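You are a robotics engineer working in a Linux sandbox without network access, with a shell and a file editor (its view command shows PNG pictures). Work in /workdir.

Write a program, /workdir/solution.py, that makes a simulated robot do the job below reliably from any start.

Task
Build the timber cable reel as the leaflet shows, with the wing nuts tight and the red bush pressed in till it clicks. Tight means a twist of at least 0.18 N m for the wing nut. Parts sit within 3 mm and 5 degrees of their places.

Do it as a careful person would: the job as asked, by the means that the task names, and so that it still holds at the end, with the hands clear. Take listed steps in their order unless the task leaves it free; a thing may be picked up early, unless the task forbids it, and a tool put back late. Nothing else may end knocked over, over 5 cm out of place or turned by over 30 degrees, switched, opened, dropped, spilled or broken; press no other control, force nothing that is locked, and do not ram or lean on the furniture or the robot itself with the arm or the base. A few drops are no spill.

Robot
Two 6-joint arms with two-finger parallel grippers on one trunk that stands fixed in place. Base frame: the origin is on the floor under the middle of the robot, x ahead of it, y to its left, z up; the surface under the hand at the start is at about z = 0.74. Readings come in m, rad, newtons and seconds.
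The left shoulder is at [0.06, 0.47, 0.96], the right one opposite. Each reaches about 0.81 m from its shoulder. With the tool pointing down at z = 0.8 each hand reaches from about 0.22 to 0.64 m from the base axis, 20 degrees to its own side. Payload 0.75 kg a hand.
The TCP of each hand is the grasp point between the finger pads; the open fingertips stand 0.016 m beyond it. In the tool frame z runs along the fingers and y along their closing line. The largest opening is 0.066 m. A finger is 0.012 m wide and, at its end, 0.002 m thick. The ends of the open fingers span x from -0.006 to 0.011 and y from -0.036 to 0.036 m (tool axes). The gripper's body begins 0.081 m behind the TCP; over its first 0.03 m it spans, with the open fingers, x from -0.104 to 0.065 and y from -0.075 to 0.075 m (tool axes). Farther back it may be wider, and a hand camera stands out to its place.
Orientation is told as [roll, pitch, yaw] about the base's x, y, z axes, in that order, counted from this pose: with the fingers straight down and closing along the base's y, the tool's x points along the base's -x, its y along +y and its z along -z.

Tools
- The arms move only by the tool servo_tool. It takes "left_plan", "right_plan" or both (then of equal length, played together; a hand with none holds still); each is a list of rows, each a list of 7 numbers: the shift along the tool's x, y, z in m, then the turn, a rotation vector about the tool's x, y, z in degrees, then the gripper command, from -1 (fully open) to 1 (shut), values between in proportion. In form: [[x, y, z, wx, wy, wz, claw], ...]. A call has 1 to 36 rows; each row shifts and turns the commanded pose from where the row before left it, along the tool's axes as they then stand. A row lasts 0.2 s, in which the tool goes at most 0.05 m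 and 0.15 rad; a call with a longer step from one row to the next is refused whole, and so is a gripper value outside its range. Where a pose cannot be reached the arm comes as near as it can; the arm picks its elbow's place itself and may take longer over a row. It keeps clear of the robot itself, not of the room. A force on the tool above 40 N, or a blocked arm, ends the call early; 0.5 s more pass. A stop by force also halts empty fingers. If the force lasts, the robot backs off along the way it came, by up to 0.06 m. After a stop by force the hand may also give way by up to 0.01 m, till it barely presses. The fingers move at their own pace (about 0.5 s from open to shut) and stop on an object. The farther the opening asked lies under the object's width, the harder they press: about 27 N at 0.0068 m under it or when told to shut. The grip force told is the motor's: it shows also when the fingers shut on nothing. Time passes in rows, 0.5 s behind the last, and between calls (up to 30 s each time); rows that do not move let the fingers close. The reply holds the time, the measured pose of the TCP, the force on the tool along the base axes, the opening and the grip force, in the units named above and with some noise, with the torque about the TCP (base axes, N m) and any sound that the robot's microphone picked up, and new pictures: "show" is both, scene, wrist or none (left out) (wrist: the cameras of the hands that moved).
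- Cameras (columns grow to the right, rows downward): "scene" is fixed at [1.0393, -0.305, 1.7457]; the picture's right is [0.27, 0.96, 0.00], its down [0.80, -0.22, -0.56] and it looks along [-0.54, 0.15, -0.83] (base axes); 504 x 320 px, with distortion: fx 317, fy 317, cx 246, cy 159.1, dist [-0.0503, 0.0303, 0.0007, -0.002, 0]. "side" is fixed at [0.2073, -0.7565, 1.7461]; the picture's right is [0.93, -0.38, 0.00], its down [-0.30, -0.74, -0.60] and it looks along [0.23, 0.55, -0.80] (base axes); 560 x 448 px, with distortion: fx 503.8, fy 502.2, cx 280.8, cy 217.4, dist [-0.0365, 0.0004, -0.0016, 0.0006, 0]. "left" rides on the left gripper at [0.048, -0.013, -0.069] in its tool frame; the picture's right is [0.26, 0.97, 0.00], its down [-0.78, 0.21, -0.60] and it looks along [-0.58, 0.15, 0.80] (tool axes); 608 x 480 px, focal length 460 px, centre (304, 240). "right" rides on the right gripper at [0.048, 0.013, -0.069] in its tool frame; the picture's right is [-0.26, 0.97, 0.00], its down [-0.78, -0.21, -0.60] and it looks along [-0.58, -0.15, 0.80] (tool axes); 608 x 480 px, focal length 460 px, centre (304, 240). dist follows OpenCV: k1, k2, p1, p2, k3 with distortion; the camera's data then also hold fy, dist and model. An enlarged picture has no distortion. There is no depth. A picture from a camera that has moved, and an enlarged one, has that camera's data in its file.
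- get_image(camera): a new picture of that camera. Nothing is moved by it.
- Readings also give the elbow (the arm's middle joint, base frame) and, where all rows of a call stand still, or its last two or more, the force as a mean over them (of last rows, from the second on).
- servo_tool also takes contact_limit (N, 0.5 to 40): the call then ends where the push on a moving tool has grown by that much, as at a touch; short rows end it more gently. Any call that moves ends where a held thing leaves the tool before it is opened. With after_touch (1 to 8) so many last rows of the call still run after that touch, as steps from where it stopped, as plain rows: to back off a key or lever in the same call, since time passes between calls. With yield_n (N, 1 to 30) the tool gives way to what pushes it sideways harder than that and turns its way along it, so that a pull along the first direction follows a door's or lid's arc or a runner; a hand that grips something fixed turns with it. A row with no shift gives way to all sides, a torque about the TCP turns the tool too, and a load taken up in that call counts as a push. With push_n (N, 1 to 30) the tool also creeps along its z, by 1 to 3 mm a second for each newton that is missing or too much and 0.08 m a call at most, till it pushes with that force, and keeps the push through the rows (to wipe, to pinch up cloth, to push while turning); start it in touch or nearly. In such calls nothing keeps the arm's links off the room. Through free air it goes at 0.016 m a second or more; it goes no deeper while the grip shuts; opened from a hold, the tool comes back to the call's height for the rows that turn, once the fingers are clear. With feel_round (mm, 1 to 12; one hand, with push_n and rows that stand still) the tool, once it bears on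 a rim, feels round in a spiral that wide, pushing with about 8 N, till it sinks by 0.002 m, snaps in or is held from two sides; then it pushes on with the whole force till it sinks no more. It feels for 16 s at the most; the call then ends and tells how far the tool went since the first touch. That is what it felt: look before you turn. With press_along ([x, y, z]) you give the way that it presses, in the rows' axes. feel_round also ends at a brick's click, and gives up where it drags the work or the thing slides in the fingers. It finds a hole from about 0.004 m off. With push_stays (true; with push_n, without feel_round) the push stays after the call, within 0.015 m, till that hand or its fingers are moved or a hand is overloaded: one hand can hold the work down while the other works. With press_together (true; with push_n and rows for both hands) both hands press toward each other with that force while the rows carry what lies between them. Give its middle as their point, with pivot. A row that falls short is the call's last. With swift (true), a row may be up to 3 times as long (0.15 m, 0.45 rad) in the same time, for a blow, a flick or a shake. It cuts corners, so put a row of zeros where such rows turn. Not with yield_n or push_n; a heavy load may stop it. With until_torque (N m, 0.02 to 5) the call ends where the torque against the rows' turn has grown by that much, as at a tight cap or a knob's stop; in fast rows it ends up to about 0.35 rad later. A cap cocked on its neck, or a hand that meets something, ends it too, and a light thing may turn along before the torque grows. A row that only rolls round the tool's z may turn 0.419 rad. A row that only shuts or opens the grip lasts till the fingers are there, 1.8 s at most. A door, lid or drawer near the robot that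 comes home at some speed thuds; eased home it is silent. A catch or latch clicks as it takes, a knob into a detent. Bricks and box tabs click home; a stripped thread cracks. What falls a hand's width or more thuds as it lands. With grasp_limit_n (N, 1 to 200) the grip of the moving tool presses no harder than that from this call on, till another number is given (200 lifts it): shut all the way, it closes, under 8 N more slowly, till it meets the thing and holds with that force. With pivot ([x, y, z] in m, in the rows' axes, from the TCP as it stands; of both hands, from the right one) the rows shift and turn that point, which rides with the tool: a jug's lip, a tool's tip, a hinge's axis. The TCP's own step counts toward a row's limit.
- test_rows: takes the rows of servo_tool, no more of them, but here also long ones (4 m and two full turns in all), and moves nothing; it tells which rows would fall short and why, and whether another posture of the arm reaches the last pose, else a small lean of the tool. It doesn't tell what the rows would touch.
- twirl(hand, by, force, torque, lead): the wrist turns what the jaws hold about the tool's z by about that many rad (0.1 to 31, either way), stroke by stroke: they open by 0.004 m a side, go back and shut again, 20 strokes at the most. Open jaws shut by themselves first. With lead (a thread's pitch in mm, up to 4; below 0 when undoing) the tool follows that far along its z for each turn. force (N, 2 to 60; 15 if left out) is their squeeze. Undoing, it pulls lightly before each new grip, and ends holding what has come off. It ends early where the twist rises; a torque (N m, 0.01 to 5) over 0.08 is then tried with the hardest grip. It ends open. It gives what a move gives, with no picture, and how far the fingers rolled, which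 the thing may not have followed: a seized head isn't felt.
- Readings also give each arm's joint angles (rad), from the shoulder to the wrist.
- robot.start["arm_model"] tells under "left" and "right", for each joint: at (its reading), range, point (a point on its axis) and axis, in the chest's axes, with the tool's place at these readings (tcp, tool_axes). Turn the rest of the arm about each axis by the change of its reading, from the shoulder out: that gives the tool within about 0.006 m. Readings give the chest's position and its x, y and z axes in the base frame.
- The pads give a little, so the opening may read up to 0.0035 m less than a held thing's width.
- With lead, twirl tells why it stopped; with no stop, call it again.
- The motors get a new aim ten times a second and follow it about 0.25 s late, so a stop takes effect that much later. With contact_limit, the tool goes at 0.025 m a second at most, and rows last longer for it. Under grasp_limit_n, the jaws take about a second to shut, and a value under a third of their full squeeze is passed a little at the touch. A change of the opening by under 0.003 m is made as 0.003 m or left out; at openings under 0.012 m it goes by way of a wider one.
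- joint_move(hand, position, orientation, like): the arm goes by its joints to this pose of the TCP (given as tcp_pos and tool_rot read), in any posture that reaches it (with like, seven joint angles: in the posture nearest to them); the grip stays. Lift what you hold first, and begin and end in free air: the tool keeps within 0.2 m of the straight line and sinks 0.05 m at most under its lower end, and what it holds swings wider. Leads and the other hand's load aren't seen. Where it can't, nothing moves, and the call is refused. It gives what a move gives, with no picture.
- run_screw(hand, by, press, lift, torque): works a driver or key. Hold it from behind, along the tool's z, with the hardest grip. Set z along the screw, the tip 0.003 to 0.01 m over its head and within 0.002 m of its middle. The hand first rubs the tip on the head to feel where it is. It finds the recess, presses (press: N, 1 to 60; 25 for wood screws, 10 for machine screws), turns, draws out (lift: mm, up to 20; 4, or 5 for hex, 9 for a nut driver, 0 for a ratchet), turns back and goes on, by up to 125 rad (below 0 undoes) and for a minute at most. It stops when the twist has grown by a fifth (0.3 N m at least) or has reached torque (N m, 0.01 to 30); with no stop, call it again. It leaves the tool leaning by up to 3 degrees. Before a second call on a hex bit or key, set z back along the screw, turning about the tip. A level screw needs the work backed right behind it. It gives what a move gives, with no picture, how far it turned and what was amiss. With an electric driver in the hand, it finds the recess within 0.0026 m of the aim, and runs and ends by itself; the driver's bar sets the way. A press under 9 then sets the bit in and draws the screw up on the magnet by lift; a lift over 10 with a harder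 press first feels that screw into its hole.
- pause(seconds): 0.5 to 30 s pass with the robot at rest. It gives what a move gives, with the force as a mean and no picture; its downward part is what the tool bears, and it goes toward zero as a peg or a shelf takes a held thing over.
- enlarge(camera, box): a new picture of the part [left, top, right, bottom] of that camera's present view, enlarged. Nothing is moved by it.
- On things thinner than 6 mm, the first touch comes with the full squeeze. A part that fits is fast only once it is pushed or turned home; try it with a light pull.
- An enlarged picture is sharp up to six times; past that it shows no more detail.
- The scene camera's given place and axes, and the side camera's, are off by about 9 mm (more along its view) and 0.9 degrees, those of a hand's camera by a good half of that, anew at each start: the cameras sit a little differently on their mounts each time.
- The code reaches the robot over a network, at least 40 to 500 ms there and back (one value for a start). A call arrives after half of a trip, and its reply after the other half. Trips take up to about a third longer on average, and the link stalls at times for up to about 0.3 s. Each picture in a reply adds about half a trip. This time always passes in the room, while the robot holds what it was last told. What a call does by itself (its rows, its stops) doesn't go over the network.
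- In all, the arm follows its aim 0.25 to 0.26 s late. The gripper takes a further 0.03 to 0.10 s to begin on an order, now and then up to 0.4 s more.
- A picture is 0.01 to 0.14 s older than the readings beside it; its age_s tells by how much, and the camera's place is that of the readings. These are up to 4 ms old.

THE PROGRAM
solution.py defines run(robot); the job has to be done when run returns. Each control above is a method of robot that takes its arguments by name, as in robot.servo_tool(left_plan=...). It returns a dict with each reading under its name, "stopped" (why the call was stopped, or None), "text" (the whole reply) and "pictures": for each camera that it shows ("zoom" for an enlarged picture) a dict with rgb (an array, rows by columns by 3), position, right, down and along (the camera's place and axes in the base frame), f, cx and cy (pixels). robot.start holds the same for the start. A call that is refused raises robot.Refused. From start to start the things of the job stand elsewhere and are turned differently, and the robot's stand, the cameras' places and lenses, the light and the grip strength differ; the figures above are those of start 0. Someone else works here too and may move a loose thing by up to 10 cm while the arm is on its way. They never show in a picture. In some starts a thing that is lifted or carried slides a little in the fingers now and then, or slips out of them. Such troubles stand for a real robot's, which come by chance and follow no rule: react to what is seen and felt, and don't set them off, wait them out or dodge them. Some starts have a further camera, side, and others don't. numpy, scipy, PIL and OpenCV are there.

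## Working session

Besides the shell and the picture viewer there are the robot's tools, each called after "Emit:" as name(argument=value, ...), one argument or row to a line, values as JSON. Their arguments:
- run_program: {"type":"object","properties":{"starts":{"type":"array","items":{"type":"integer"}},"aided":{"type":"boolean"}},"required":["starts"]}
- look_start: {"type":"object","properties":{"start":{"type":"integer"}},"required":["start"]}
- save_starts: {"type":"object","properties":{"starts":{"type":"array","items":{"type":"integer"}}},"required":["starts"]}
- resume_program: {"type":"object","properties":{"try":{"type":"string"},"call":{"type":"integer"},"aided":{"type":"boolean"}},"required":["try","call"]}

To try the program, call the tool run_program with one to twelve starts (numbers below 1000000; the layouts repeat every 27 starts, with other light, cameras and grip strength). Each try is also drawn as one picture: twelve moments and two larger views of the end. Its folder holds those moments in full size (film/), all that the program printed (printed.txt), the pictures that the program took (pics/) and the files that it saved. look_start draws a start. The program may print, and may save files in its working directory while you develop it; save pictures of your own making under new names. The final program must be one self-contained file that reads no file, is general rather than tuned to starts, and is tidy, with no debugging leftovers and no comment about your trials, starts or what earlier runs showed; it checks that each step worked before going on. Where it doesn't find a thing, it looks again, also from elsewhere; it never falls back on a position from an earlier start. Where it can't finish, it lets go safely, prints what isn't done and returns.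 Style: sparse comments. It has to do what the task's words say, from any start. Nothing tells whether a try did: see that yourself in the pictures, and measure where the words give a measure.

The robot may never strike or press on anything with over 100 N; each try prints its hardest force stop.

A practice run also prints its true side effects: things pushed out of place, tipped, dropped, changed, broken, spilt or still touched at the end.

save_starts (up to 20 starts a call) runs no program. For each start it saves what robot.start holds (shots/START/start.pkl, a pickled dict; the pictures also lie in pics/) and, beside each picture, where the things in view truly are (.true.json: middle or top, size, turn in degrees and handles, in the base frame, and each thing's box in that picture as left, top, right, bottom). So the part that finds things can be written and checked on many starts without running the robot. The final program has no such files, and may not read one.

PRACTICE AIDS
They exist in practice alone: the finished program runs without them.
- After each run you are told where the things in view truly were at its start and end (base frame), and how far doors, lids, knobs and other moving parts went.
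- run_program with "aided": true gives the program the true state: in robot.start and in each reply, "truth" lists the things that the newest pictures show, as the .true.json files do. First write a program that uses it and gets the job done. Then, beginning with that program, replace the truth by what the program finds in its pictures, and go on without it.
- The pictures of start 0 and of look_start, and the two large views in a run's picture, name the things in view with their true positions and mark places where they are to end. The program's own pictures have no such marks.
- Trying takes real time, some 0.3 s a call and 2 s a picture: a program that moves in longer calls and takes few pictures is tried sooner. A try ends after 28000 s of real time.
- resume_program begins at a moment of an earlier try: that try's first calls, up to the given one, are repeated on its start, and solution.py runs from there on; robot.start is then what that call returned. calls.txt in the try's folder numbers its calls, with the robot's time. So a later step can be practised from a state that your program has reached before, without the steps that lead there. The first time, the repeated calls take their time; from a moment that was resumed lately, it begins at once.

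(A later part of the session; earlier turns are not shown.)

```bash
cd /workdir; cat src/g_hands.py
```

```text
# ---------------------------------------------------------------- handling

BACK = pose((0, 0, -45 * MM))
TURNS = np.arange(0, 360, 15) * DEG
UPPER_SEAT = flat(0, 0, DECK - PLY)
DECK_SHAPE = upper_flange().shape
for rod in RODS:
    rod_end(DECK_SHAPE, rod, PLY + 4 * MM, ROD_TOP - DECK + PLY)


class Lost(Trouble):
    """A part is not where it was thought to be."""

    def __init__(self, part, place):
        super().__init__('the %s was lost from sight' % part.kind.name)
        self.part, self.place = part, place


class Moved(Trouble):
    """The reel is not where it was thought to be."""

    def __init__(self):
        super().__init__('the reel was lost from sight')


def placings(spots, rest):
    """Costs and poses in which to let a part go at those spots; on the reel, only parts that stand."""
    return [(cost + more, flat(*spot, yaw) @ T) for cost, spot in spots for yaw in TURNS for more, T in rest.releases
            if spot[2] < BENCH + PLY or lean_of(rest.T) < 0.1]


class Workplace:
    """What stands on the bench, and the moves of the hands among it."""

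    def __init__(self, robot):
        self.robot = robot
        self.right, self.left = self.arms = [Arm(robot, 'right'), Arm(robot, 'left')]
        self.bench, self.top, self.reel = Bench(), None, None
        self.ground = np.where(CELLS[..., 0] < 0.62, 0.16, 0.36).astype(np.float32)
        self.loose, self.built, self.views = [], [], []
        self.misses = self.searches = 0

    @property
    def decked(self):
        return any(kind is UPPER for kind, _ in self.built)

    def things(self, without=None):
        loose = [(part.kind.shape, part.T) for part in self.loose if part is not without and part is not self.right.part]
        return loose + [(kind.shape, self.reel @ seat) for kind, seat in self.built]

    def heights(self, without=None):
        reel = [] if self.reel is None else [(LOWER, self.reel)]
        return np.maximum(self.ground, paint(reel + self.things(without)))

    def final_heights(self, without=None):
        """The heights once the upper flange is on and the reel has slid about a little."""
        things = [(part.kind.shape, part.T) for part in self.loose if part is not without and part.kind in SMALL]
        deck = grown(paint([(DECK_SHAPE, self.reel @ UPPER_SEAT)]), 0.024)
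        return np.max([self.ground, paint(things), deck], axis=0)

    def access(self, arm, room, T, opening):
        """What it costs the arm to work at T; infinite where it cannot."""
        q = arm.solve(T, -0.035)
        if q is None:
            return np.inf
        cost = (np.arccos(np.clip(-T[2, 2], -1, 1)) ** 2 + 3 * max(0.55 - q[4], 0) + max(abs(q[3]) - 1.2, 0)
                + 0.02 * q[5] ** 2 + 4 * max(abs(q[5]) - 2.4, 0) + 3 * max(2.05 - arm.rest - q[2], 0)
                + 30 * max(q[1] + 0.1 - arm.limits[1, 1], 0) + room.cost(T, opening))
        if cost == np.inf or any(arm.solve(U, -0.035) is None for U in (T @ BACK, moved(T, Z * 0.035))):
            return np.inf
        if any(meets_trunk(arm.chain(q)[0] @ back, opening, 4 * MM) for back in (np.eye(4), BACK)):
            return np.inf
        return cost if room.cost(T @ BACK, opening) < np.inf else np.inf

    def route(self, arm, goal, margin):
        """Joint readings that take the hand, and what it holds, over everything to the goal; or None."""
        room, start, end = Room(self.heights(arm.part)), arm.tool, arm.solve(goal, -0.06)
        cargo = np.zeros((1, 3)) if arm.part is None else put(arm.held, arm.part.kind.skin)
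        opening = max(arm.width, arm.opening)

        def clearance(q, margin):
            T = arm.true(q)
            return room.over(np.vstack(hand_at(T, opening) + (put(T, cargo),)), margin)

        for height in [] if end is None else min(start[2, 3], goal[2, 3]) + np.arange(0, 0.33, 0.025):
            with contextlib.suppress(Trouble):
                up, down = arm.rise(start, height), arm.rise(goal, height)
                middle = arm.across(up[-1] if up else arm.q, down[-1] if down else end)
                drawn_in = [(q, min(clearance(foot, 2), 0)) for foot, path in ((arm.q, up), (end, down)) for q in path
                            if norm((at(arm.true(q)) - at(arm.true(foot)))[:2]) > 5 * MM]
                if all(clearance(q, margin) > 0.8 * margin * MM for q in [up[-1] if up else arm.q] + middle):
                    if all(clearance(q, 2) > least for q, least in drawn_in) and not any(
                            meets_trunk(arm.chain(q)[0], opening, margin * MM / 2) for q in middle[:-1]):
                        return up + middle + down[-2::-1] + [end] * bool(down)

    def go(self, arm, goal, beside=False, **options):
        if not beside:
            self.park(self.left if arm is self.right else self.right)
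        for _ in range(2):
            path = self.route(arm, goal, 20) or self.route(arm, goal, 10)
            if path is None:
                raise Trouble('the %s hand finds no free way' % arm.side)
            if arm.follow(path, **options):
                return
            self.check_hold(arm)
            if arm.reply['stopped']:
                break
        raise Trouble('the %s arm was stopped on its way' % arm.side)

    def park(self, arm):
        if not arm.parked:
            self.go(arm, pose((0.2, -0.62 * arm.mirror, 1.03), downward(0.0)), beside=True)
            arm.parked = True

    def view_of(self, arm, target, distance, turn=0.0, lean=-0.3, **options):
        """A picture of the target from about that far above it, or None if the arm cannot get one."""
        room, choices = Room(self.heights(arm.part) + 0.03), []
        for yaw, pitch in itertools.product((0, 0.5, -0.5, 1.1, -1.1), np.arange(-0.4, 0.9, 0.2)):
            T = arm.viewpoint(target, downward(bearing(target - arm.base) + turn + yaw, pitch), distance, 150)
            if arm.solve(T, 0.03) is not None and room.cost(T, OPENING) == 0:
                choices.append((abs(yaw) * 0.4 + abs(pitch - lean), T))
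        if not choices:
            return None
        arm.opening = OPENING if arm.part is None else 0
        self.go(arm, min(choices, key=first)[1], rest=1, show='wrist', **options)
        return arm.look()

    def see(self, view, part, reach=10 * MM):
        """The part's pose as this picture has it, or None."""
        kind, others = part.kind, self.things(part)
        guess = best_pose([view], kind.shape, part.variants(), square(reach, max(1.2 * MM, reach / 10)), 3, others)[1]
        guess = best_pose([view], kind.shape, [guess], square(reach / 8, reach / 24), 2, others)[1]
        tilt = 0.008 if part.rest is kind.rests[0] else 0.1
        spread = [5 * MM, 5 * MM, 5 * MM, tilt, tilt, 0.01 if kind.is_round and tilt < 0.01 else 0.15]
        towards = unit(view.eye - part.middle)
        fits = [Fit([view], kind.shape, moved(guess, towards * d * MM), spread, (9, 5, 3, 2), others, pivot=kind.middle)
                for d in (0, -5, 5)]
        fit = max(fits, key=lambda fit: fit.share)
        log('  see', kind.name, round(fit.share, 2), fit.seen, gap(fit.T, part.T) * 1e3)
        snap('see', view, [(kind.shape, fit.T)], others)
        if fit.share > 0.5 and fit.seen > 25:
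            return ranged(fit.T, part.T, kind.grasps[0].contact, view.eye, np.array([1, 1, 1.2 * MM]))

    def see_reel(self, view, held=(), reach=6 * MM):
        """The reel's pose as this picture has it, or None."""
        shape, seat = (DECK_SHAPE, UPPER_SEAT) if self.decked else (LOWER, np.eye(4))
        others = [thing for thing in self.things(view.arm.part) if thing[0] is not UPPER.shape or not self.decked]
        others += list(held)
        guess = best_pose([view], shape, [self.reel @ seat], square(reach, max(1.5 * MM, reach / 12)), 3, others)[1]
        fits = [Fit([view], shape, T, [4 * MM, 4 * MM, 3 * MM, 0.006, 0.006, 0.03], (8, 5, 3, 2), others, pivot=Z * PLY)
                for T in (guess, self.reel @ seat)]
        fit = max(fits, key=lambda fit: fit.share)
        log('  reel', round(fit.share, 2), fit.seen, gap(fit.T, self.reel @ seat) * 1e3)
        snap('reel', view, [(shape, fit.T)] + list(held), others)
        unmoved = fit.seen > 40 and norm(at(fit.T) - at(self.reel @ seat)) < 3 * MM
        return fit.T @ inv(seat) if fit.share > (0.55 if unmoved else 0.68) and fit.seen > 15 else None

    def see_held(self, arm, view):
        """Finds how the part lies in the fingers: as it was taken, slid down or turned."""
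        self.check_hold(arm)
        kind, contact, axes = arm.part.kind, arm.grasp.contact, view.tool[:3, :3]
        shape, known, closing = kind.close_up, view.tool @ arm.held, axes[:, 1]
        down, expected = unit(np.cross(closing, np.cross(closing, Z))), max(len(view.edges(shape, known)[0]), 16)
        spread = np.array([2 * MM, 0.8 * MM, 3 * MM, 0.012, 0.012, 0.015])
        spread[3::2] += 0.1 * np.abs(arm.held[::2, 2]) * (kind is NUT)

        def best_fit(starts, play):
            fits = [Fit([view], shape, T, spread + np.eye(6)[4] * play, (12, 7, 4, 2.5), axes=axes, pivot=contact, blunt=2)
                    for T in starts]
            return max(((fit.share * min(1.2 * fit.seen / expected, 1), fit.T) for fit in fits), key=first)

        slides = np.array([down * s + axes[:, 0] * x for s in np.arange(0, 20, 1.5) for x in (-1.5, 0, 1.5)]) * MM
        straight = best_fit([known, best_pose([view], shape, [known], slides, 4)[1]], 0)
        turns = [nudge(known @ pose(contact), np.r_[0, 0, 0, closing * a * DEG]) @ pose(-contact)
                 for a in np.r_[-24:-4:4, -4:4:2, 4:25:4]]
        turns = [best_pose([view], shape, [T], square(15 * MM, 1.5 * MM) @ axes[:, [0, 2, 1]].T, 4) for T in turns]
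        turned = best_fit([T for _, T in [straight] + sorted(turns, key=first)[-3:]], 0.03)
        score, found = turned if turned[0] > straight[0] + (0.16 if kind is not NUT else 0.08) else straight
        slid = (put(found, contact) - put(known, contact)) @ down
        prior, upright = moved(known, down * slid * (slid > 3 * MM)), abs(gap(found, known)[3:] @ closing) < 0.075
        if upright:
            found = Fit([view], shape, found, spread, (5, 3), axes=axes, prior=prior, pivot=contact, blunt=6).T
        found = ranged(found, prior, contact, view.eye, np.array([1.5, 1, 2.5]) * MM, axes)
        log('  held', [round(straight[0], 2), round(turned[0], 2)], expected, gap(inv(view.tool) @ found @ pose(contact), arm.held @ pose(contact)) * 1e3)
        snap('held', view, [(shape, found)], (), arm)
        if score > (0.4 if upright else 0.58):
            arm.held = inv(view.tool) @ found
            if kind is STAVE:
                # The flat pads square it up, so a slant seen across them is mostly an error of sight.
                slant = (arm.held[:3, :3] @ arm.grasp.T[:3, 1])[2]
                turn = X * (np.clip(0.55 * slant, -0.007, 0.007) - slant)
                arm.held = nudge(arm.held @ pose(contact), np.r_[0, 0, 0, turn]) @ pose(-contact)
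        return kind.shape, view.tool @ arm.held

    def check_hold(self, arm):
        if arm.part is not None and not -5 * MM < arm.width - arm.grasp.width < 2 * MM:
            part, place = arm.part, at(arm.tool)
            log('  width', arm.width)
            if arm.width > 2 * MM:
                raise Trouble('the %s sits badly in the fingers' % part.kind.name)
            arm.part, arm.load = None, 0.0
            raise Lost(part, place)

    def hold_on(self, arm, part, seen, grasp):
        """The tool's pose for that grasp, and whether the fingertips then stand on the part's support."""
        rolled = rotvec(seen[:3, :3] @ part.seated(seen, part.support)[:3, :3].T)
        for share in (0.4, 0.7, 1):
            goal = nudge(seen @ pose(grasp.contact), np.r_[0, 0, 0, -share * rolled]) @ pose(-grasp.contact) @ grasp.T
            if all(arm.solve(goal @ pose(-Z * back), -0.05) is not None for back in (0, 0.025)):
                break
        tips = put(goal, np.vstack(fingers(FINGER, arm.opening)))
        lowest = tips[tips[:, 2].argmin()]
        floor = BENCH + self.heights(part)[cell_of(lowest)] + put(seen, part.kind.middle)[2] - part.middle[2]
        flush = lowest[2] < floor + 4 * MM
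        return moved(goal, Z * (floor - lowest[2]) * flush), flush

    def pick(self, arm, part, grasp):
        kind, room, tool = part.kind, Room(self.heights(part)), part.T @ grasp.T
        log('pick', arm.side, kind.name, at(part.T) * 1e3, 'tilt', round(grasp.tilt / DEG), 'q', arm.solve(part.T @ grasp.T))
        part.failed.append(grasp)
        wider = [min(grasp.opening + more * MM, OPENING) for more in (8, 4)]
        arm.opening = next((opening for opening in wider if room.over(hand_at(tool, opening)[0], 6) > -0.4 * MM
                            and room.cost(tool, opening) + room.cost(tool @ BACK, opening) < np.inf), grasp.opening)
        self.go(arm, tool @ BACK, rest=1, show='wrist')
        seen = self.see(arm.look(), part)
        seen = self.see(arm.look(), part, 25 * MM) if seen is None else seen
        if seen is None:
            raise Lost(part, part.middle)
        goal, flush = self.hold_on(arm, part, seen, grasp)
        part.T = part.seated(seen, part.support)
        skin_at = put(inv(goal) @ seen, kind.skin)
        nearest = skin_at[np.abs(skin_at[:, 0] - PAD) < 12 * MM, 2].min(initial=TIP)
        before = goal @ pose(-Z * np.clip(TIP - nearest + 3 * MM, 11 * MM, 25 * MM))
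        arm.glide(before, 0.018)
        arm.settle(before, within=2 * MM, upright=3.5 * MM, tries=2)
        if flush:
            arm.touch_down(goal, 1.2 * MM)
        else:
            arm.glide(goal, 0.01)
            arm.settle(goal, within=1.3 * MM, upright=min(1.2 * MM + kind.radius / 40, 2.5 * MM), tries=4)
        miss = gap(arm.tool, goal)
        if norm(miss[:3]) > 5 * MM:
            raise Trouble('the fingers do not get round the %s' % kind.name)
        arm.opening = 0
        arm.send([np.zeros(6)] * 2)
        contact = put(inv(arm.tool) @ seen, grasp.contact) * (1, 0, 1)
        R = (inv(arm.tool) @ seen)[:3, :3]
        R = R if kind is NUT else swing(R @ grasp.T[:3, 1], Y) @ R
        arm.part, arm.grasp, arm.held = part, grasp, pose(contact - R @ grasp.contact, R)
        log('  grip', round(arm.width * 1e3, 1), arm.reply[arm.side + '_grasp_force'], miss * 1e3, flush, round(norm(at(before) - at(goal)) * 1e3))
        if not -grasp.give - 0.3 * MM * (len(part.failed) - 1) < arm.width - grasp.width < 1.7 * MM:
            arm.part = None
            raise Trouble('the fingers missed the %s' % kind.name)
        lifted = arm.raised(arm.tool, arm.tool[2, 3] + 0.03)
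        arm.load = kind.weight
        arm.glide(lifted, 0.012)
        self.check_hold(arm)

    def let_go(self, arm, room=6 * MM):
        """Opens the fingers and draws them back; gives the pose that the part had."""
        T, start = arm.tool @ arm.held, arm.tool
        arm.load = 0.0
        arm.grip(min(arm.grasp.width + 2 * room, OPENING))
        arm.part = None
        arm.glide(arm.raised(start @ BACK, 0), 0.015)
        return T

    def resting(self, arm, room, goal):
        """The tool's pose that rests the held part at the goal, raised where the fingertips reach lower."""
        tool = goal @ inv(arm.held)
        return moved(tool, Z * np.clip(-room.over(hand_at(tool, arm.grasp.opening)[0], 2), 0, 5 * MM))

    def set_down(self, arm, goal, rest):
        part, room = arm.part, Room(self.heights(arm.part))
        log('set', arm.side, at(goal) * 1e3, 'q', arm.solve(goal @ inv(arm.held)))
        self.go(arm, arm.raised(moved(goal @ inv(arm.held), Z * 0.03), 0), rest=1, show='wrist')
        self.see_held(arm, arm.look())
        tool = self.resting(arm, room, goal)
        if room.over(np.vstack(hand_at(tool, arm.width)), 2) < -2 * MM:
            raise Trouble('the %s has turned in the fingers' % part.kind.name)
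        arm.touch_down(tool, 3 * MM)
        self.check_hold(arm)
        part.rest, part.failed = rest, []
        part.T = part.seated(self.let_go(arm), part.kind.lowest(goal))

    def spots(self, part, arms, taken=None, count=16):
        """Free places for the part within reach of those arms, with their costs."""
        heights, radius = self.heights(part), part.rest.extent if part.kind is not TUBE else 0.013
        if part.kind in SMALL and taken is None:
            heights = np.maximum(heights, self.final_heights(part))
        allowed = self.top & (True if taken is None else ~taken)
        on_board = allowed & (np.abs(heights - BOARD_TOP) < 0.5 * MM) & (part.kind in SMALL)
        free, levels = np.maximum(depth_in(allowed & (heights == 0)), depth_in(on_board)), on_board * BOARD_TOP
        cost = 25 * np.maximum(radius + 0.035 - free, 0) + 6 * np.maximum(0.1 - depth_in(heights < 0.06), 0)
        cost[free < radius + 0.008] = np.inf
        if self.decked and part.kind in (WASHER, NUT):
            deck = (np.abs(distance_to(at(self.reel)) - 0.099) < CELL) & (grown(heights, 0.028) < DECK + 3 * MM)
            cost[deck], levels[deck] = 0, DECK
        rank = cost + 8 * np.maximum(0.28 - CELLS[..., 0], 0)
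        for arm in arms:
            span = distance_to(arm.base)
            rank += (10 if arm is self.right else 5) * np.maximum(span - 0.5, 0) + 5 * np.maximum(0.4 - span, 0)
            rank[span > 0.75] = np.inf
        found = []
        while len(found) < count and rank.min() < np.inf:
            best = np.unravel_index(rank.argmin(), rank.shape)
            found.append((float(cost[best] + rank[best]) / 2, np.r_[CELLS[best], BENCH + levels[best]]))
            rank[distance_to(CELLS[best]) < 0.03] = np.inf
        return found

    def takes(self, arm, room, part, grasps):
        costs = [(self.access(arm, room, part.T @ grasp.T, grasp.opening) + grasp.cost + 2 * part.failed.count(grasp), grasp)
                 for grasp in grasps]
        return sorted((pair for pair in costs if pair[0] < np.inf), key=first)

    def best_move(self, arm, room, part, grasps, goals, leaning=1.65, opening=None, onward=None):
        """The cost, grasp and goal of the easiest way to take the part to one of the (cost, pose) goals."""
        choices, later = [], {}
        for cost, grasp in self.takes(arm, room, part, grasps):
            for k, (more, goal) in enumerate(goals):
                tilt = np.arccos(np.clip(-goal[2, :3] @ grasp.T[:3, 2], -1, 1))
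                choices += [(cost + more + tilt ** 2, cost + more, grasp, goal, k)] * bool(tilt < leaning)
        best = np.inf, None, None
        for least, cost, grasp, goal, k in sorted(choices, key=first)[:8000]:
            if least > best[0] - 0.25 or len(later) > 24 and best[0] < 6:
                break
            if least + later.get(k, 0) < best[0]:
                cost += self.access(arm, room, goal @ grasp.T, opening or grasp.opening)
                if cost < best[0] and onward and k not in later:
                    later[k] = onward(goal)
                if cost + later.get(k, 0) < best[0]:
                    best = cost + later.get(k, 0), grasp, goal
        return best

    def plan_shift(self, part, use=None, taken=None):
        """The best way to move the part off the taken cells, or else to where its use costs least."""
        kind, room, plans = part.kind, Room(self.heights(part)), []
        steep = [grasp for grasp in kind.grasps if grasp.tilt < 1.1]

        def onward(rest, goal):
            there = Part(kind, goal, rest)
            there.T = there.seated(goal, kind.lowest(goal))
            if rest is part.rest and norm(there.middle - part.middle) < 0.02 and norm(gap(there.T, part.T)[3:]) < 0.5:
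                return np.inf
            cost = use(room, there)[0] if use and rest is kind.rests[0] else np.inf
            if cost < 3:
                return 0.8 * cost
            arms = [self.right] if rest is kind.rests[0] and taken is None else self.arms
            again = min([cost for arm in arms for cost, _ in self.takes(arm, room, there, steep)] + [np.inf])
            return 0.8 * min(cost, again + (3 + part.hops) * bool(use and rest is kind.rests[0]))

        for arm in self.arms:
            if norm((part.middle - arm.base)[:2]) < 0.8:
                spots = self.spots(part, {arm, self.right} if taken is None else {arm}, taken)
                for rest in part.rests():
                    extra = (rest is not kind.rests[0]) * (2.5 + part.hops) + 0.6 * (arm is self.left)
                    goals = [(cost + extra, goal) for cost, goal in placings(spots, rest)]
                    cost, grasp, goal = self.best_move(arm, room, part, kind.grasps, goals,
                                                       onward=functools.partial(onward, rest))
                    plans += [(cost, arm, grasp, goal, rest)] * bool(cost < np.inf)
        log('shift', part.kind.name, [(plan[1].side, round(float(plan[0]), 2)) for plan in plans])
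        return min(plans, key=first)[1:] if plans else None

    def shift(self, part, use=None, taken=None):
        """Moves the part to a better place. False if there is no way to."""
        plan = self.plan_shift(part, use, taken)
        if plan:
            arm, grasp, goal, rest = plan
            self.pick(arm, part, grasp)
            self.set_down(arm, goal, rest)
            part.hops += 1
        return bool(plan)

    def effort(self, part, heights):
        room = Room(heights)
        return min([cost for arm in self.arms for cost, _ in self.takes(arm, room, part, part.kind.grasps)] + [9])

    def free_hemmed_in(self):
        """Moves a small part that the finished reel would make hard to get at. False if there is none."""
        for part in self.loose:
            if part.kind in SMALL and part.begun is None and part.hops + len(part.failed) < 3:
                later = self.effort(part, self.final_heights(part))
                if later > 2.2 and self.effort(part, self.heights(part)) < later - 1 and self.shift(part):
                    return True
        return False
```

```bash
cd /workdir; cat src/h_survey.py
```

```text
# ---------------------------------------------------------------- getting ready

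LOOKOUTS = [(0.52, 0.22), (0.44, 0.16), (0.24, 0.16), (0.2, 0.34), (0.28, 0.4), (0.44, 0.4), (0.48, 0.58), (0.36, 0.58)]
AS_LAID_OUT = {TUBE: (0, 0), STAVE: (0, 6), UPPER: (0, 0), WASHER: (0, 16), NUT: (1, 3), BUSH: (0, 0)}
WITHIN_REACH = 0.478


class Site(Workplace):
    """Finds the parts and brings the lower flange within the right arm's reach."""

    def lookouts(self, arm):
        return [np.array([x, -y * arm.mirror, BENCH]) for x, y in LOOKOUTS]

    def reel_guesses(self):
        for arm in self.arms:
            self.park(arm)
        cameras = [name for name in ('scene', 'side') if name in self.robot.start['pictures']]
        views = [View(self.robot.get_image(camera=name)['pictures'][name]) for name in cameras]
        yield from sorted((disc for view in views for disc in wooden_discs(view)), key=lambda disc: -disc[0])
        for arm in self.arms:
            for target in self.lookouts(arm):
                view = self.view_of(arm, target, 0.45)
                yield from wooden_discs(view) if view else []

    def first_sight(self):
        for _, guess in self.reel_guesses():
            view = self.view_of(self.right, at(guess), 0.38)
            fit = view and rough_lower(view, guess, 0.08)
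            log('first sight', at(guess), fit and fit.share)
            if fit and fit.share > 0.62 and fit.seen > 150:
                return view, fit.T
        raise Trouble('the lower flange was not found')

    def calibrate(self, attempt):
        calibration = Calibration(self.arms, None)
        calibration.add(*self.first_sight())
        for arm in self.arms:
            views = [view for view in calibration.sightings if view.arm is arm]
            for seed, count in enumerate((8, 4, 0)):
                if not count:
                    raise Trouble('the sightings of the lower flange do not agree')
                for q in calibration.stations(arm, Room(self.ground), count, seed + 3 * attempt):
                    self.go(arm, arm.true(q), rest=1, show='wrist')
                    views.append(arm.look())
                    fit = rough_lower(views[-1], calibration.flange, 0.06)
                    log('  station', round(fit.share, 2), fit.seen, gap(fit.T, calibration.flange) * 1e3)
                    views[-1].shed()
                    if fit.share > 0.65 and fit.seen > 150:
                        calibration.add(views[-1], fit.T)
                        calibration.solve()
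                calibration.add_fingers(views)
                calibration.solve()
                arm.doubt = 13
                calibration.revise(views)
                calibration.solve()
                misses = calibration.misses([arm])
                log('calibrated', arm.side, len(misses), np.linalg.norm(misses, axis=-1), arm.error * 1e3, at(calibration.flange) * 1e3)
                if sum(norm(miss) < 6 for miss in misses) >= max(7, 0.75 * len(misses)):
                    break
            self.views += views + self.overview(arm)
        self.reel = calibration.flange

    def overview(self, arm, turn=0.0, distance=0.42):
        views = [view for view in (self.view_of(arm, target, distance, turn) for target in self.lookouts(arm)) if view]
        for view in views:
            view.wide = True
        return views

    def placed(self, kind):
        return [part for part in self.loose if part.kind is kind]

    def missing(self, kind):
        return kind.count - len(self.placed(kind)) - sum(other is kind for other, _ in self.built)

    def is_new(self, part):
        known = [other.middle for other in self.placed(part.kind)]
        known += [put(self.reel @ seat, kind.middle) for kind, seat in self.built if kind is part.kind]
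        return all(norm((part.middle - middle)[:2]) > min(part.kind.radius, 0.02) for middle in known)

    def enter(self, parts):
        """Takes up those of the found parts that are not yet known."""
        for part in parts:
            log('  found', part.kind.name, round(part.score, 2), part.middle * 1e3, round(lean_of(part.T) / DEG), self.is_new(part))
            if self.is_new(part) and part.score > 0.36 and self.missing(part.kind) > 0:
                if part.kind in (TUBE, STAVE) and lean_of(part.T) > 1.1:
                    part = min((part, part.end_over_end()), key=lambda way: self.effort(way, self.heights()))
                self.loose.append(part)

    def survey(self):
        for attempt in range(3):
            try:
                self.views = []
                self.calibrate(attempt)
                break
            except Trouble:
                if attempt == 2:
                    raise
        for view in self.views:
            view.refresh()
        for arm in self.arms:
            self.bench.learn_tint([view for view in self.views if view.arm is arm and not view.wide], self.reel)
        views = [view for view in self.views if view.wide]
        for attempt in range(3):
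            for kind, (rest, support) in AS_LAID_OUT.items():
                if self.missing(kind):
                    self.enter(find_parts(views, kind, [kind.rests[rest]], [BENCH + support * MM]))
            if attempt == 2 or not any(self.missing(kind) for kind in KINDS):
                break
            views = [view for view in self.views if not view.wide]
            if attempt:
                views = self.overview(self.left, 0.9, 0.36) + self.overview(self.right, -0.9, 0.36)
                self.views += views
        while self.views:
            self.bench.add(self.views.pop())
        self.map_ground()

    def map_ground(self):
        """Places the stave rack and the washer board by what stands on them, and the leaflet."""
        staves, washers = (np.array([part.middle for part in self.placed(kind)]) for kind in (STAVE, WASHER))
        if len(staves) < 5 or len(washers) < 2:
            raise Trouble('the staves and washers were not found')
        yaw = np.angle(np.sum([np.exp(2j * yaw_of(part.T)) for part in self.placed(STAVE)]) * -1) / 2
        spread = staves @ rot(Z * yaw)
        rack = flat(*(rot(Z * yaw) @ (spread.min(0) + spread.max(0)) / 2)[:2], BENCH, yaw)
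        offset = np.median(put(inv(rack), washers)[:, 0])
        holders = paint([(RACK, rack), (BOARD, rack @ flat(offset, 0, 0, np.pi * (offset > 0)))])
        self.top = self.bench.top(np.maximum(holders, paint([(LOWER, self.reel)] + self.things())) > 0)
        self.ground = np.maximum(holders, self.bench.leaflet(self.top))
        for part in self.placed(NUT):
            under = np.median(holders[cell_of(put(part.T, NUT.skin))])
            part.T = part.seated(part.T, BENCH + min(under, 8 * MM))
        log('rack', at(rack) * 1e3, yaw / DEG, offset)

    def sweep(self, target):
        """The cells that the lower flange passes on its way to the target."""
        start, way = at(self.reel)[:2], (target - at(self.reel))[:2]
        share = np.clip((CELLS - start) @ way / (way @ way + 1e-9), 0, 1)
        return np.linalg.norm(CELLS - start - share[..., None] * way, axis=2) < RIM_RADIUS + 0.02

    def building_site(self):
        """The best place for the lower flange: near the right arm, with room left to hand parts over."""
        here, small = at(self.reel), [part for part in self.loose if part.kind is not UPPER]
        fixed = np.maximum(self.ground, paint([(UPPER.shape, part.T) for part in self.placed(UPPER)])) > 0
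        clear, inside = depth_in(~fixed), depth_in(self.top)
        free = depth_in(self.top & ~fixed & (paint(self.things()) == 0))
        handover = (12 * np.maximum(distance_to(self.right.base) - 0.5, 0) + 25 * np.maximum(0.06 - free, 0)
                    + 5 * np.maximum(distance_to(self.left.base) - 0.5, 0) + 9 * (free < 0.04))
        places, handover = CELLS[::3, ::3][handover[::3, ::3] < 4], handover[::3, ::3][handover[::3, ::3] < 4]
        choices = []
        for span, turn in itertools.product(np.arange(0.42, 0.475, 0.01), np.arange(-0.5, 0.5, 0.015)):
            target = self.right.base * (1, 1, 0) + span * heading(bearing(here - self.right.base) + turn) + Z * BENCH
            path = here + np.linspace(0, 1, 30)[:, None] * (target - here)
            room = clear[cell_of(path)]
            if inside[cell_of(target)] > 0.1 and room.min() > min(room[0] - 3 * MM, 0.128):
                blockers = sum(np.linalg.norm(path - part.middle, axis=1).min() < 0.165 for part in small if part.kind is not STAVE)
                passing = np.min(handover[np.linalg.norm(places - target[:2], axis=1) > 0.175], initial=4)
                cost = (3 * norm(target - here) + 0.3 * blockers + passing + 15 * max(span - 0.455, 0)
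                        + 30 * max(0.145 - room[-1], 0) + 30 * max(0.125 - inside[cell_of(target)], 0))
                choices.append((cost, target))
        if not choices:
            raise Trouble('there is no room for the reel within reach')
        log('site', *min(choices, key=first))
        return min(choices, key=first)[1]

    def bring_near(self):
        """One step toward the building site: a part out of the way, or a pull on the flange."""
        target = self.building_site()
        swept = self.sweep(target)
        for part in self.loose:
            if part.kind not in (UPPER, STAVE) and swept[cell_of(put(part.T, part.kind.skin))].any():
                if self.ground[cell_of(part.middle)] == 0 and self.shift(part, taken=grown(swept.astype(np.uint8), 0.02) > 0):
                    return
        self.drag(target)

    def drag(self, target):
        arm, room, way = self.right, Room(self.heights()), target - at(self.reel)
        choices = []
        for rod, turn, pitch in itertools.product(RODS, (0, 0.8, -0.8), (0, 0.25, 0.5, 0.75)):
            R = downward(bearing(at(self.reel) - arm.base) + turn, pitch)
            T = pose(put(self.reel, rod + Z * (ROD_TOP - 0.022)) - R @ (PAD, 0, TIP - 6 * MM), R)
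            cost = self.access(arm, room, T, 0.034) + self.access(arm, Room(self.ground), moved(T, way), 0.034)
            choices.append((cost - 2 * unit(self.reel[:3, :3] @ rod) @ unit(way), inv(self.reel) @ T))
        cost, hold = min(choices, key=first)
        if cost == np.inf:
            raise Trouble('no rod of the lower flange is within reach')
        arm.opening = 0.034
        self.go(arm, self.reel @ hold @ BACK, rest=1, show='wrist')
        goal = self.sight_reel(arm.look()) @ hold
        if norm(target - at(self.reel) - way) < 0.01:
            arm.glide(goal, 0.015)
            arm.settle(goal, within=1.5 * MM, upright=4 * MM, tries=3)
            arm.opening = 0
            arm.send([np.zeros(6)] * 2)
            log('drag', way * 1e3, arm.width)
            if 3 * MM < arm.width < 11 * MM:
                start = arm.tool
                arm.glide(moved(start, way), 0.008)
                self.reel = moved(self.reel, (at(arm.tool) - at(start)) * (1, 1, 0))
            arm.grip(0.034)
            arm.glide(arm.raised(arm.tool @ BACK, 0), 0.015)
            self.find_reel()

    def find_reel(self):
        """Looks for the reel near its last place, and takes it to have turned by the least that fits."""
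        for arm, turn in itertools.product([arm for arm in self.arms if arm.part is None], (0, 0.9, -0.9)):
            view = self.view_of(arm, at(self.reel) + Z * self.decked * DECK, 0.36, turn)
            last = self.reel
            for self.reel in self.reel_places(view) if view else []:
                with contextlib.suppress(Moved):
                    return self.sight_reel(view)
            self.reel = last
        raise Moved()

    def reel_places(self, view):
        """Where the reel may be: where it was, or where its outline or the staves' tops show."""
        shape, seat = (DECK_SHAPE, UPPER_SEAT) if self.decked else (LOWER, np.eye(4))
        crown, last = Shape(5 * MM).ring(RIM_RADIUS, PLY), self.reel @ seat
        for _, T in [] if self.decked else self.on_reel(np.eye(4))[1:]:
            crown.loop(put(T, stave_profile(0, 0.1))).solid(put(T, STAVE.shape.hulls[0]))
        turned = [last @ flat(0, 0, 0, a) for a in np.arange(-44, 45, 2) * DEG]
        for picture, sought, poses, reach in ((view, crown, turned[2::3], 0.01), (in_wood(view), OUTLINE, [last], 0.13),
                                              (view, crown, turned[2::3], 0.13)):
            T = best_pose([picture], sought, poses, square(reach, 5 * MM), 5)[1]
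            T = Fit([view], crown, T, [0.02, 0.02, 2 * MM, 0.01, 0.01, 0.03], (14, 8, 4, 2)).T
            places = [moved(U, (at(T) - at(last)) * (1, 1, 0)) for U in turned]
            scores = [best_pose([view], shape, [U], square(2 * MM, 2 * MM), 2.5, self.on_reel(U @ inv(seat)))[0] for U in places]
            yield places[int(np.argmax(scores))] @ inv(seat)

    def on_reel(self, reel):
        return [(kind.shape, reel @ seat) for kind, seat in self.built if kind is not UPPER]

    def sight_reel(self, view, held=(), reach=6 * MM):
        """The reel's pose as this picture has it; it is also kept for later."""
        seen = self.see_reel(view, held, reach)
        if seen is None:
            raise Moved()
        self.reel = flat(seen[0, 3], seen[1, 3], BENCH, yaw_of(seen))
        return seen
```

```bash
cd /workdir; sed -n 1,260p src/i_job.py
```

```text
# ---------------------------------------------------------------- building

SEATS = {TUBE: [flat(0, 0, FLOOR)],
         STAVE: [flat(0, 0, FLOOR, a) @ pose(X * 72.5 * MM) for a in np.arange(22.5, 360, 45) * DEG],
         UPPER: [UPPER_SEAT],
         WASHER: [pose(rod + Z * DECK) for rod in RODS],
         NUT: [pose(rod + Z * (DECK + 4 * MM)) for rod in RODS],
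         BUSH: [flat(0, 0, DECK + 8.5 * MM)]}

PATIENCE, SEARCHES = 24, 4
# How far off the aim, in mm, a part is tried after each miss.
ASIDE = np.array([(0, 0), (0, 0), (2, 0), (-1.5, 0), (0, 1), (-2.5, 0), (1.5, 0), (0, -1), (0, 0)]) * MM
FIRST_TURN, WRIST_END, LEAD = 5.0, 2.7, PITCH / (2 * np.pi)


class Job(Site):
    def empty_seats(self, kind):
        return [seat for seat in SEATS[kind]
                if not any(other is kind and norm(at(taken) - at(seat)) < 0.01 for other, taken in self.built)]

    def next_seat(self, kind):
        """The far seats first, so that the last and tightest one is nearest to the arm."""
        def way_round(seat):
            return (bearing(at(self.reel @ seat) - at(self.reel)) - bearing(self.right.base - at(self.reel)) - 0.4) % (2 * np.pi)
        return min(self.empty_seats(kind), key=way_round)

    def fetch(self, kind, seat, turns, leaning, opening=None, grasps=None):
        """Takes such a part in the right hand, for the seat under one of those turns; None if it is only brought nearer."""
        parts = sorted(self.placed(kind), key=lambda part: norm(part.middle - self.right.base) + 0.1 * len(part.failed))
        if not parts:
            return self.search(kind)
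        goals = [(0, self.reel @ seat @ flat(0, 0, 0, turn)) for turn in turns]
        grasps = [grasp for grasp in grasps or kind.grasps if grasp.tilt < leaning]
        use = functools.partial(self.best_move, self.right, grasps=grasps, goals=goals, leaning=leaning, opening=opening)
        for part in parts:
            cost, grasp, goal = use(Room(self.heights(part)), part)
            log('fetch', kind.name, round(cost, 2))
            if cost > 3 + 1.5 * part.hops and self.shift(part, use):
                return None
            if cost < np.inf:
                seat = inv(self.reel) @ goal
                self.pick(self.right, part, grasp)
                return seat
        self.doubt(parts[0], 'no hand can move the %s' % kind.name)

    def aim(self, seat):
        """The tool's pose that seats the held part, by a look at both the part and the reel."""
        arm = self.right
        view = arm.look()
        held = self.see_held(arm, view)
        return self.sight_reel(view, [held]) @ seat @ inv(arm.held)

    def insert(self, goal, depth, beyond=5 * MM, least=None):
        """Lines the part up over an opening that deep and lowers it in. True if it went home."""
        arm, foot = self.right, at(self.right.held)
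        entry = moved(goal, Z * (depth - 1 * MM))
        arm.line_up(entry, foot)
        level = put(entry, foot)[2]
        entered = arm.dip(foot, level - 5 * MM, 8 * MM) < level - 2.5 * MM
        left = arm.press(goal, beyond, 0.005) if entered else depth
        log('  insert', entered, gap(arm.tool @ arm.held, goal @ arm.held) * 1e3)
        self.check_hold(arm)
        if left > (least or 3.5 * MM):
            arm.glide(moved(arm.tool, Z * (depth + 6 * MM - arm.tool[2, 3] + goal[2, 3])), 0.01)
        return left <= (least or 3.5 * MM)

    def approach(self, seat, offset, aim=None):
        """Takes the held part near its seat and aims from there."""
        arm = self.right
        for last in (False, True):
            self.go(arm, moved(self.reel @ seat @ inv(arm.held), offset), rest=1, show='wrist')
            try:
                return (aim or self.aim)(seat)
            except Moved:
                if last:
                    raise
                self.find_reel()

    def lower_in(self, seat, offset, depth, aim=None, **options):
        arm = self.right
        goal = self.approach(seat, offset, aim)
        for attempt in range(3):
            if attempt:
                arm.glide(moved(goal, offset), 0.015, rest=1, show='wrist')
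                goal = (aim or self.aim)(seat)
            aside = goal[:3, :2] @ ASIDE[self.misses % len(ASIDE)] * (1, 1, 0)
            self.misses += 1
            if self.insert(moved(goal, aside), depth, **options):
                self.misses = 0
                return
        raise Trouble('the %s does not go in' % arm.part.kind.name)

    def leave(self, seat, room=6 * MM):
        arm, part = self.right, self.right.part
        self.check_hold(arm)
        self.let_go(arm, room)
        self.record(part, seat)

    def record(self, part, seat):
        """Counts the part as built, and checks that it sits in its seat."""
        arm = self.right
        self.loose.remove(part)
        self.built.append((part.kind, seat))
        arm.opening = OPENING
        arm.follow([arm.q], rest=2, show='wrist')
        self.confirm(self.built[-1], arm.look())

    def sits(self, view, entry):
        """Whether this picture shows the built part in its seat."""
        kind, seat = entry
        try:
            reel = self.sight_reel(view)
        except Moved:
            return False
        if kind is UPPER:
            return lean_of(reel) < 0.03 and abs(reel[2, 3] - BENCH) < 3.5 * MM
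        built, self.built = self.built, [other for other in self.built if other is not entry]
        seen = self.see(view, Part(kind, reel @ seat, kind.rests[0]), 2 * MM)
        self.built = built
        if seen is None:
            return False
        miss = gap(seen @ pose(kind.middle), reel @ seat @ pose(kind.middle))
        log('  sits', kind.name, miss * 1e3)
        return norm(miss[:2]) < 3 * MM and abs(miss[2]) < 3.5 * MM

    def confirm(self, entry, view):
        """Checks a built part in that picture, and if need be from other sides."""
        kind, seat = entry
        if self.sits(view, entry):
            return
        self.find_reel()
        for turn in (0, 1.2, -1.2):
            view = self.view_of(self.right, put(self.reel @ seat, kind.middle), 0.22, turn)
            if view and self.sits(view, entry):
                return
        self.built = [other for other in self.built if other is not entry]
        raise Lost(Part(kind, self.reel @ seat, kind.rests[0]), at(self.reel @ seat))

    def inspect(self, kinds):
        """Checks that the built parts of those kinds are all still in their seats."""
        self.find_reel()
        view = self.view_of(self.right, at(self.reel) + Z * DECK, 0.26) or self.right.look()
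        for entry in list(self.built):
            if entry[0] in kinds:
                self.confirm(entry, view)

    def fit_tube(self, seat):
        seat = self.fetch(TUBE, seat, TURNS, 0.6)
        if seat is not None:
            self.lower_in(seat, Z * 0.03, PLY - FLOOR)
            self.leave(seat)

    def fit_stave(self, seat):
        seat = self.fetch(STAVE, seat, [0], 0.55, 0.025)
        if seat is not None:
            self.lower_in(seat, Z * 0.022 + (self.reel @ seat)[:3, 0] * 0.014, PLY - FLOOR)
            self.leave(seat, 4 * MM)

    def aim_from_aside(self, seat):
        """Like aim, but the flange hides the reel from its own hand's camera, so the left one looks."""
        arm = self.right
        self.see_held(arm, arm.look())
        view = self.view_of(self.left, at(self.reel) + Z * 0.07, 0.36, lean=0.6, beside=True)
        if view is None:
            return self.reel @ seat @ inv(arm.held)
        held = arm.tool @ arm.held
        fit = Fit([view], UPPER.shape, held, [4 * MM, 4 * MM, 3 * MM, 0.02, 0.02, 0.02], (10, 6, 3, 2))
        reel = self.see_reel(view, [(UPPER.shape, fit.T)])
        log('  aside', round(fit.share, 2), fit.seen, gap(fit.T, held) * 1e3)
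        snap('aside', view, [(UPPER.shape, fit.T)])
        if reel is None:
            raise Moved()
        if fit.share > 0.6:
            self.reel = moved(self.reel, (at(reel @ seat) - at(fit.T) - at(self.reel) + at(held)) * (1, 1, 0))
        return self.reel @ seat @ inv(arm.held)

    def fit_upper(self, seat):
        if all(part.support < BENCH + 0.05 for part in self.placed(UPPER)):
            self.inspect([TUBE, STAVE])
        seat = self.fetch(UPPER, seat, np.arange(4) * np.pi / 2, 0.6)
        if seat is not None:
            depth = ROD_TOP - seat[2, 3]
            self.lower_in(seat, Z * (depth + 0.014), depth, self.aim_from_aside, beyond=10 * MM)
            self.leave(seat)

    def fit_washer(self, seat):
        seat = self.fetch(WASHER, seat, TURNS, 0.2)
        if seat is not None:
            self.lower_in(seat, Z * 0.04, ROD_TOP - DECK, beyond=3 * MM)
            self.leave(seat)

    def start_nut(self, seat):
        """Sets the held nut on its rod and turns it till a light pull no longer lifts it."""
        arm = self.right
        seats = [moved(seat, Z * THREAD) @ flat(0, 0, 0, turn) for turn in TURNS]
        seat = min(seats, key=lambda seat: abs(arm.unchain(self.reel @ seat @ inv(arm.held))[5] + FIRST_TURN / 2))
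        for _ in range(4):
            goal, foot = self.approach(seat, Z * 0.025), at(arm.held)
            arm.line_up(goal, foot)
            height = arm.dip(foot, put(goal, foot)[2] - 2.5 * MM, 0)
            log('  on rod', (height - put(goal, foot)[2]) * 1e3, foot * 1e3)
            arm.roll(FIRST_TURN, 0.3, until_torque=0.2)
            rep('started', arm)
            self.check_hold(arm)
            start, height = arm.q, put(arm.tool, foot)[2]
            arm.follow([arm.dipped(foot, height + 8 * MM)], bearing_on=True)
            rep('pulled', arm)
            if put(arm.tool, foot)[2] < height + 3 * MM:
                arm.follow([start], lead=0)
                return flat(*at(seat)[:2], seat[2, 3] - FIRST_TURN * LEAD, yaw_of(inv(self.reel) @ arm.tool @ arm.held))
            arm.glide(moved(arm.tool, Z * 0.015), 0.01)
        raise Trouble('the wing nut does not take the thread')

    def fit_nut(self, seat):
        if self.fetch(NUT, seat, TURNS, 0.1, grasps=BY_BARREL) is not None:
            nut = self.right.part
            nut.begun, nut.failed = self.start_nut(seat), []
            nut.T = self.let_go(self.right)

    def by_wings(self, nut):
        """The tool's pose on the nut's wing tips that leaves the wrist the longest stroke."""
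        poses = [nut.T @ flat(0, 0, 0, turn) @ BY_WINGS.T for turn in (0, np.pi)]
        return min(poses, key=lambda T: (self.right.unchain(T)[5] + WRIST_END) % (2 * np.pi))

    def wind(self, nut):
        """Runs a started nut down by its wing tips, stroke by stroke, till it is tight."""
        arm, drags = self.right, [0.06]
        seat = min(SEATS[NUT], key=lambda seat: norm(at(seat) - at(nut.begun)))
        nut.T, arm.opening = self.reel @ nut.begun, BY_WINGS.opening
        self.go(arm, self.by_wings(nut) @ BACK, rest=1, show='wrist')
        view = arm.look()
        nut.T = self.sight_reel(view) @ nut.begun
        for stroke in range(24):
            seen = self.see(view, nut, 4 * MM)
            if seen is None:
                self.doubt(nut, 'the wing nut is not seen on its rod')
            nut.T = nut.seated(seen, BENCH + max(nut.begun[2, 3], seat[2, 3]))
            goal = min((nut.T @ flat(0, 0, 0, turn) @ BY_WINGS.T for turn in (0, np.pi)), key=lambda T: norm(gap(T, arm.tool)))
            if not stroke:
                arm.glide(goal, 0.015)
            arm.settle(goal, within=1.3 * MM, upright=1.8 * MM, tries=4)
            arm.grip(0)
            rep('shut', arm)
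            start, tight = arm.q[5], False
            if abs(arm.width - BY_WINGS.width + 1.5 * MM) < 2 * MM:
                if arm.roll(WRIST_END - start, 0.2, until_torque=0.15):
                    drags.append(arm.twist)
                else:
                    tight = self.tighten(np.median(drags)) > 0.21
                rep('turned %.1f' % ((nut.begun[2, 3] - seat[2, 3]) * 1e3), arm)
            nut.T = nut.T @ flat(0, 0, (start - arm.q[5]) * LEAD, start - arm.q[5])
            nut.begun = flat(*at(seat)[:2], nut.T[2, 3] - BENCH, yaw_of(inv(self.reel) @ nut.T))
            arm.grip(BY_WINGS.opening)
            if tight:
                arm.glide(arm.raised(arm.tool @ BACK, 0), 0.015)
                return self.record(nut, flat(*at(seat), yaw_of(nut.begun)))
            arm.roll(arm.unchain(self.by_wings(nut))[5] - arm.bend(arm.q)[5] - arm.q[5], show='wrist')
            view = arm.look()
```

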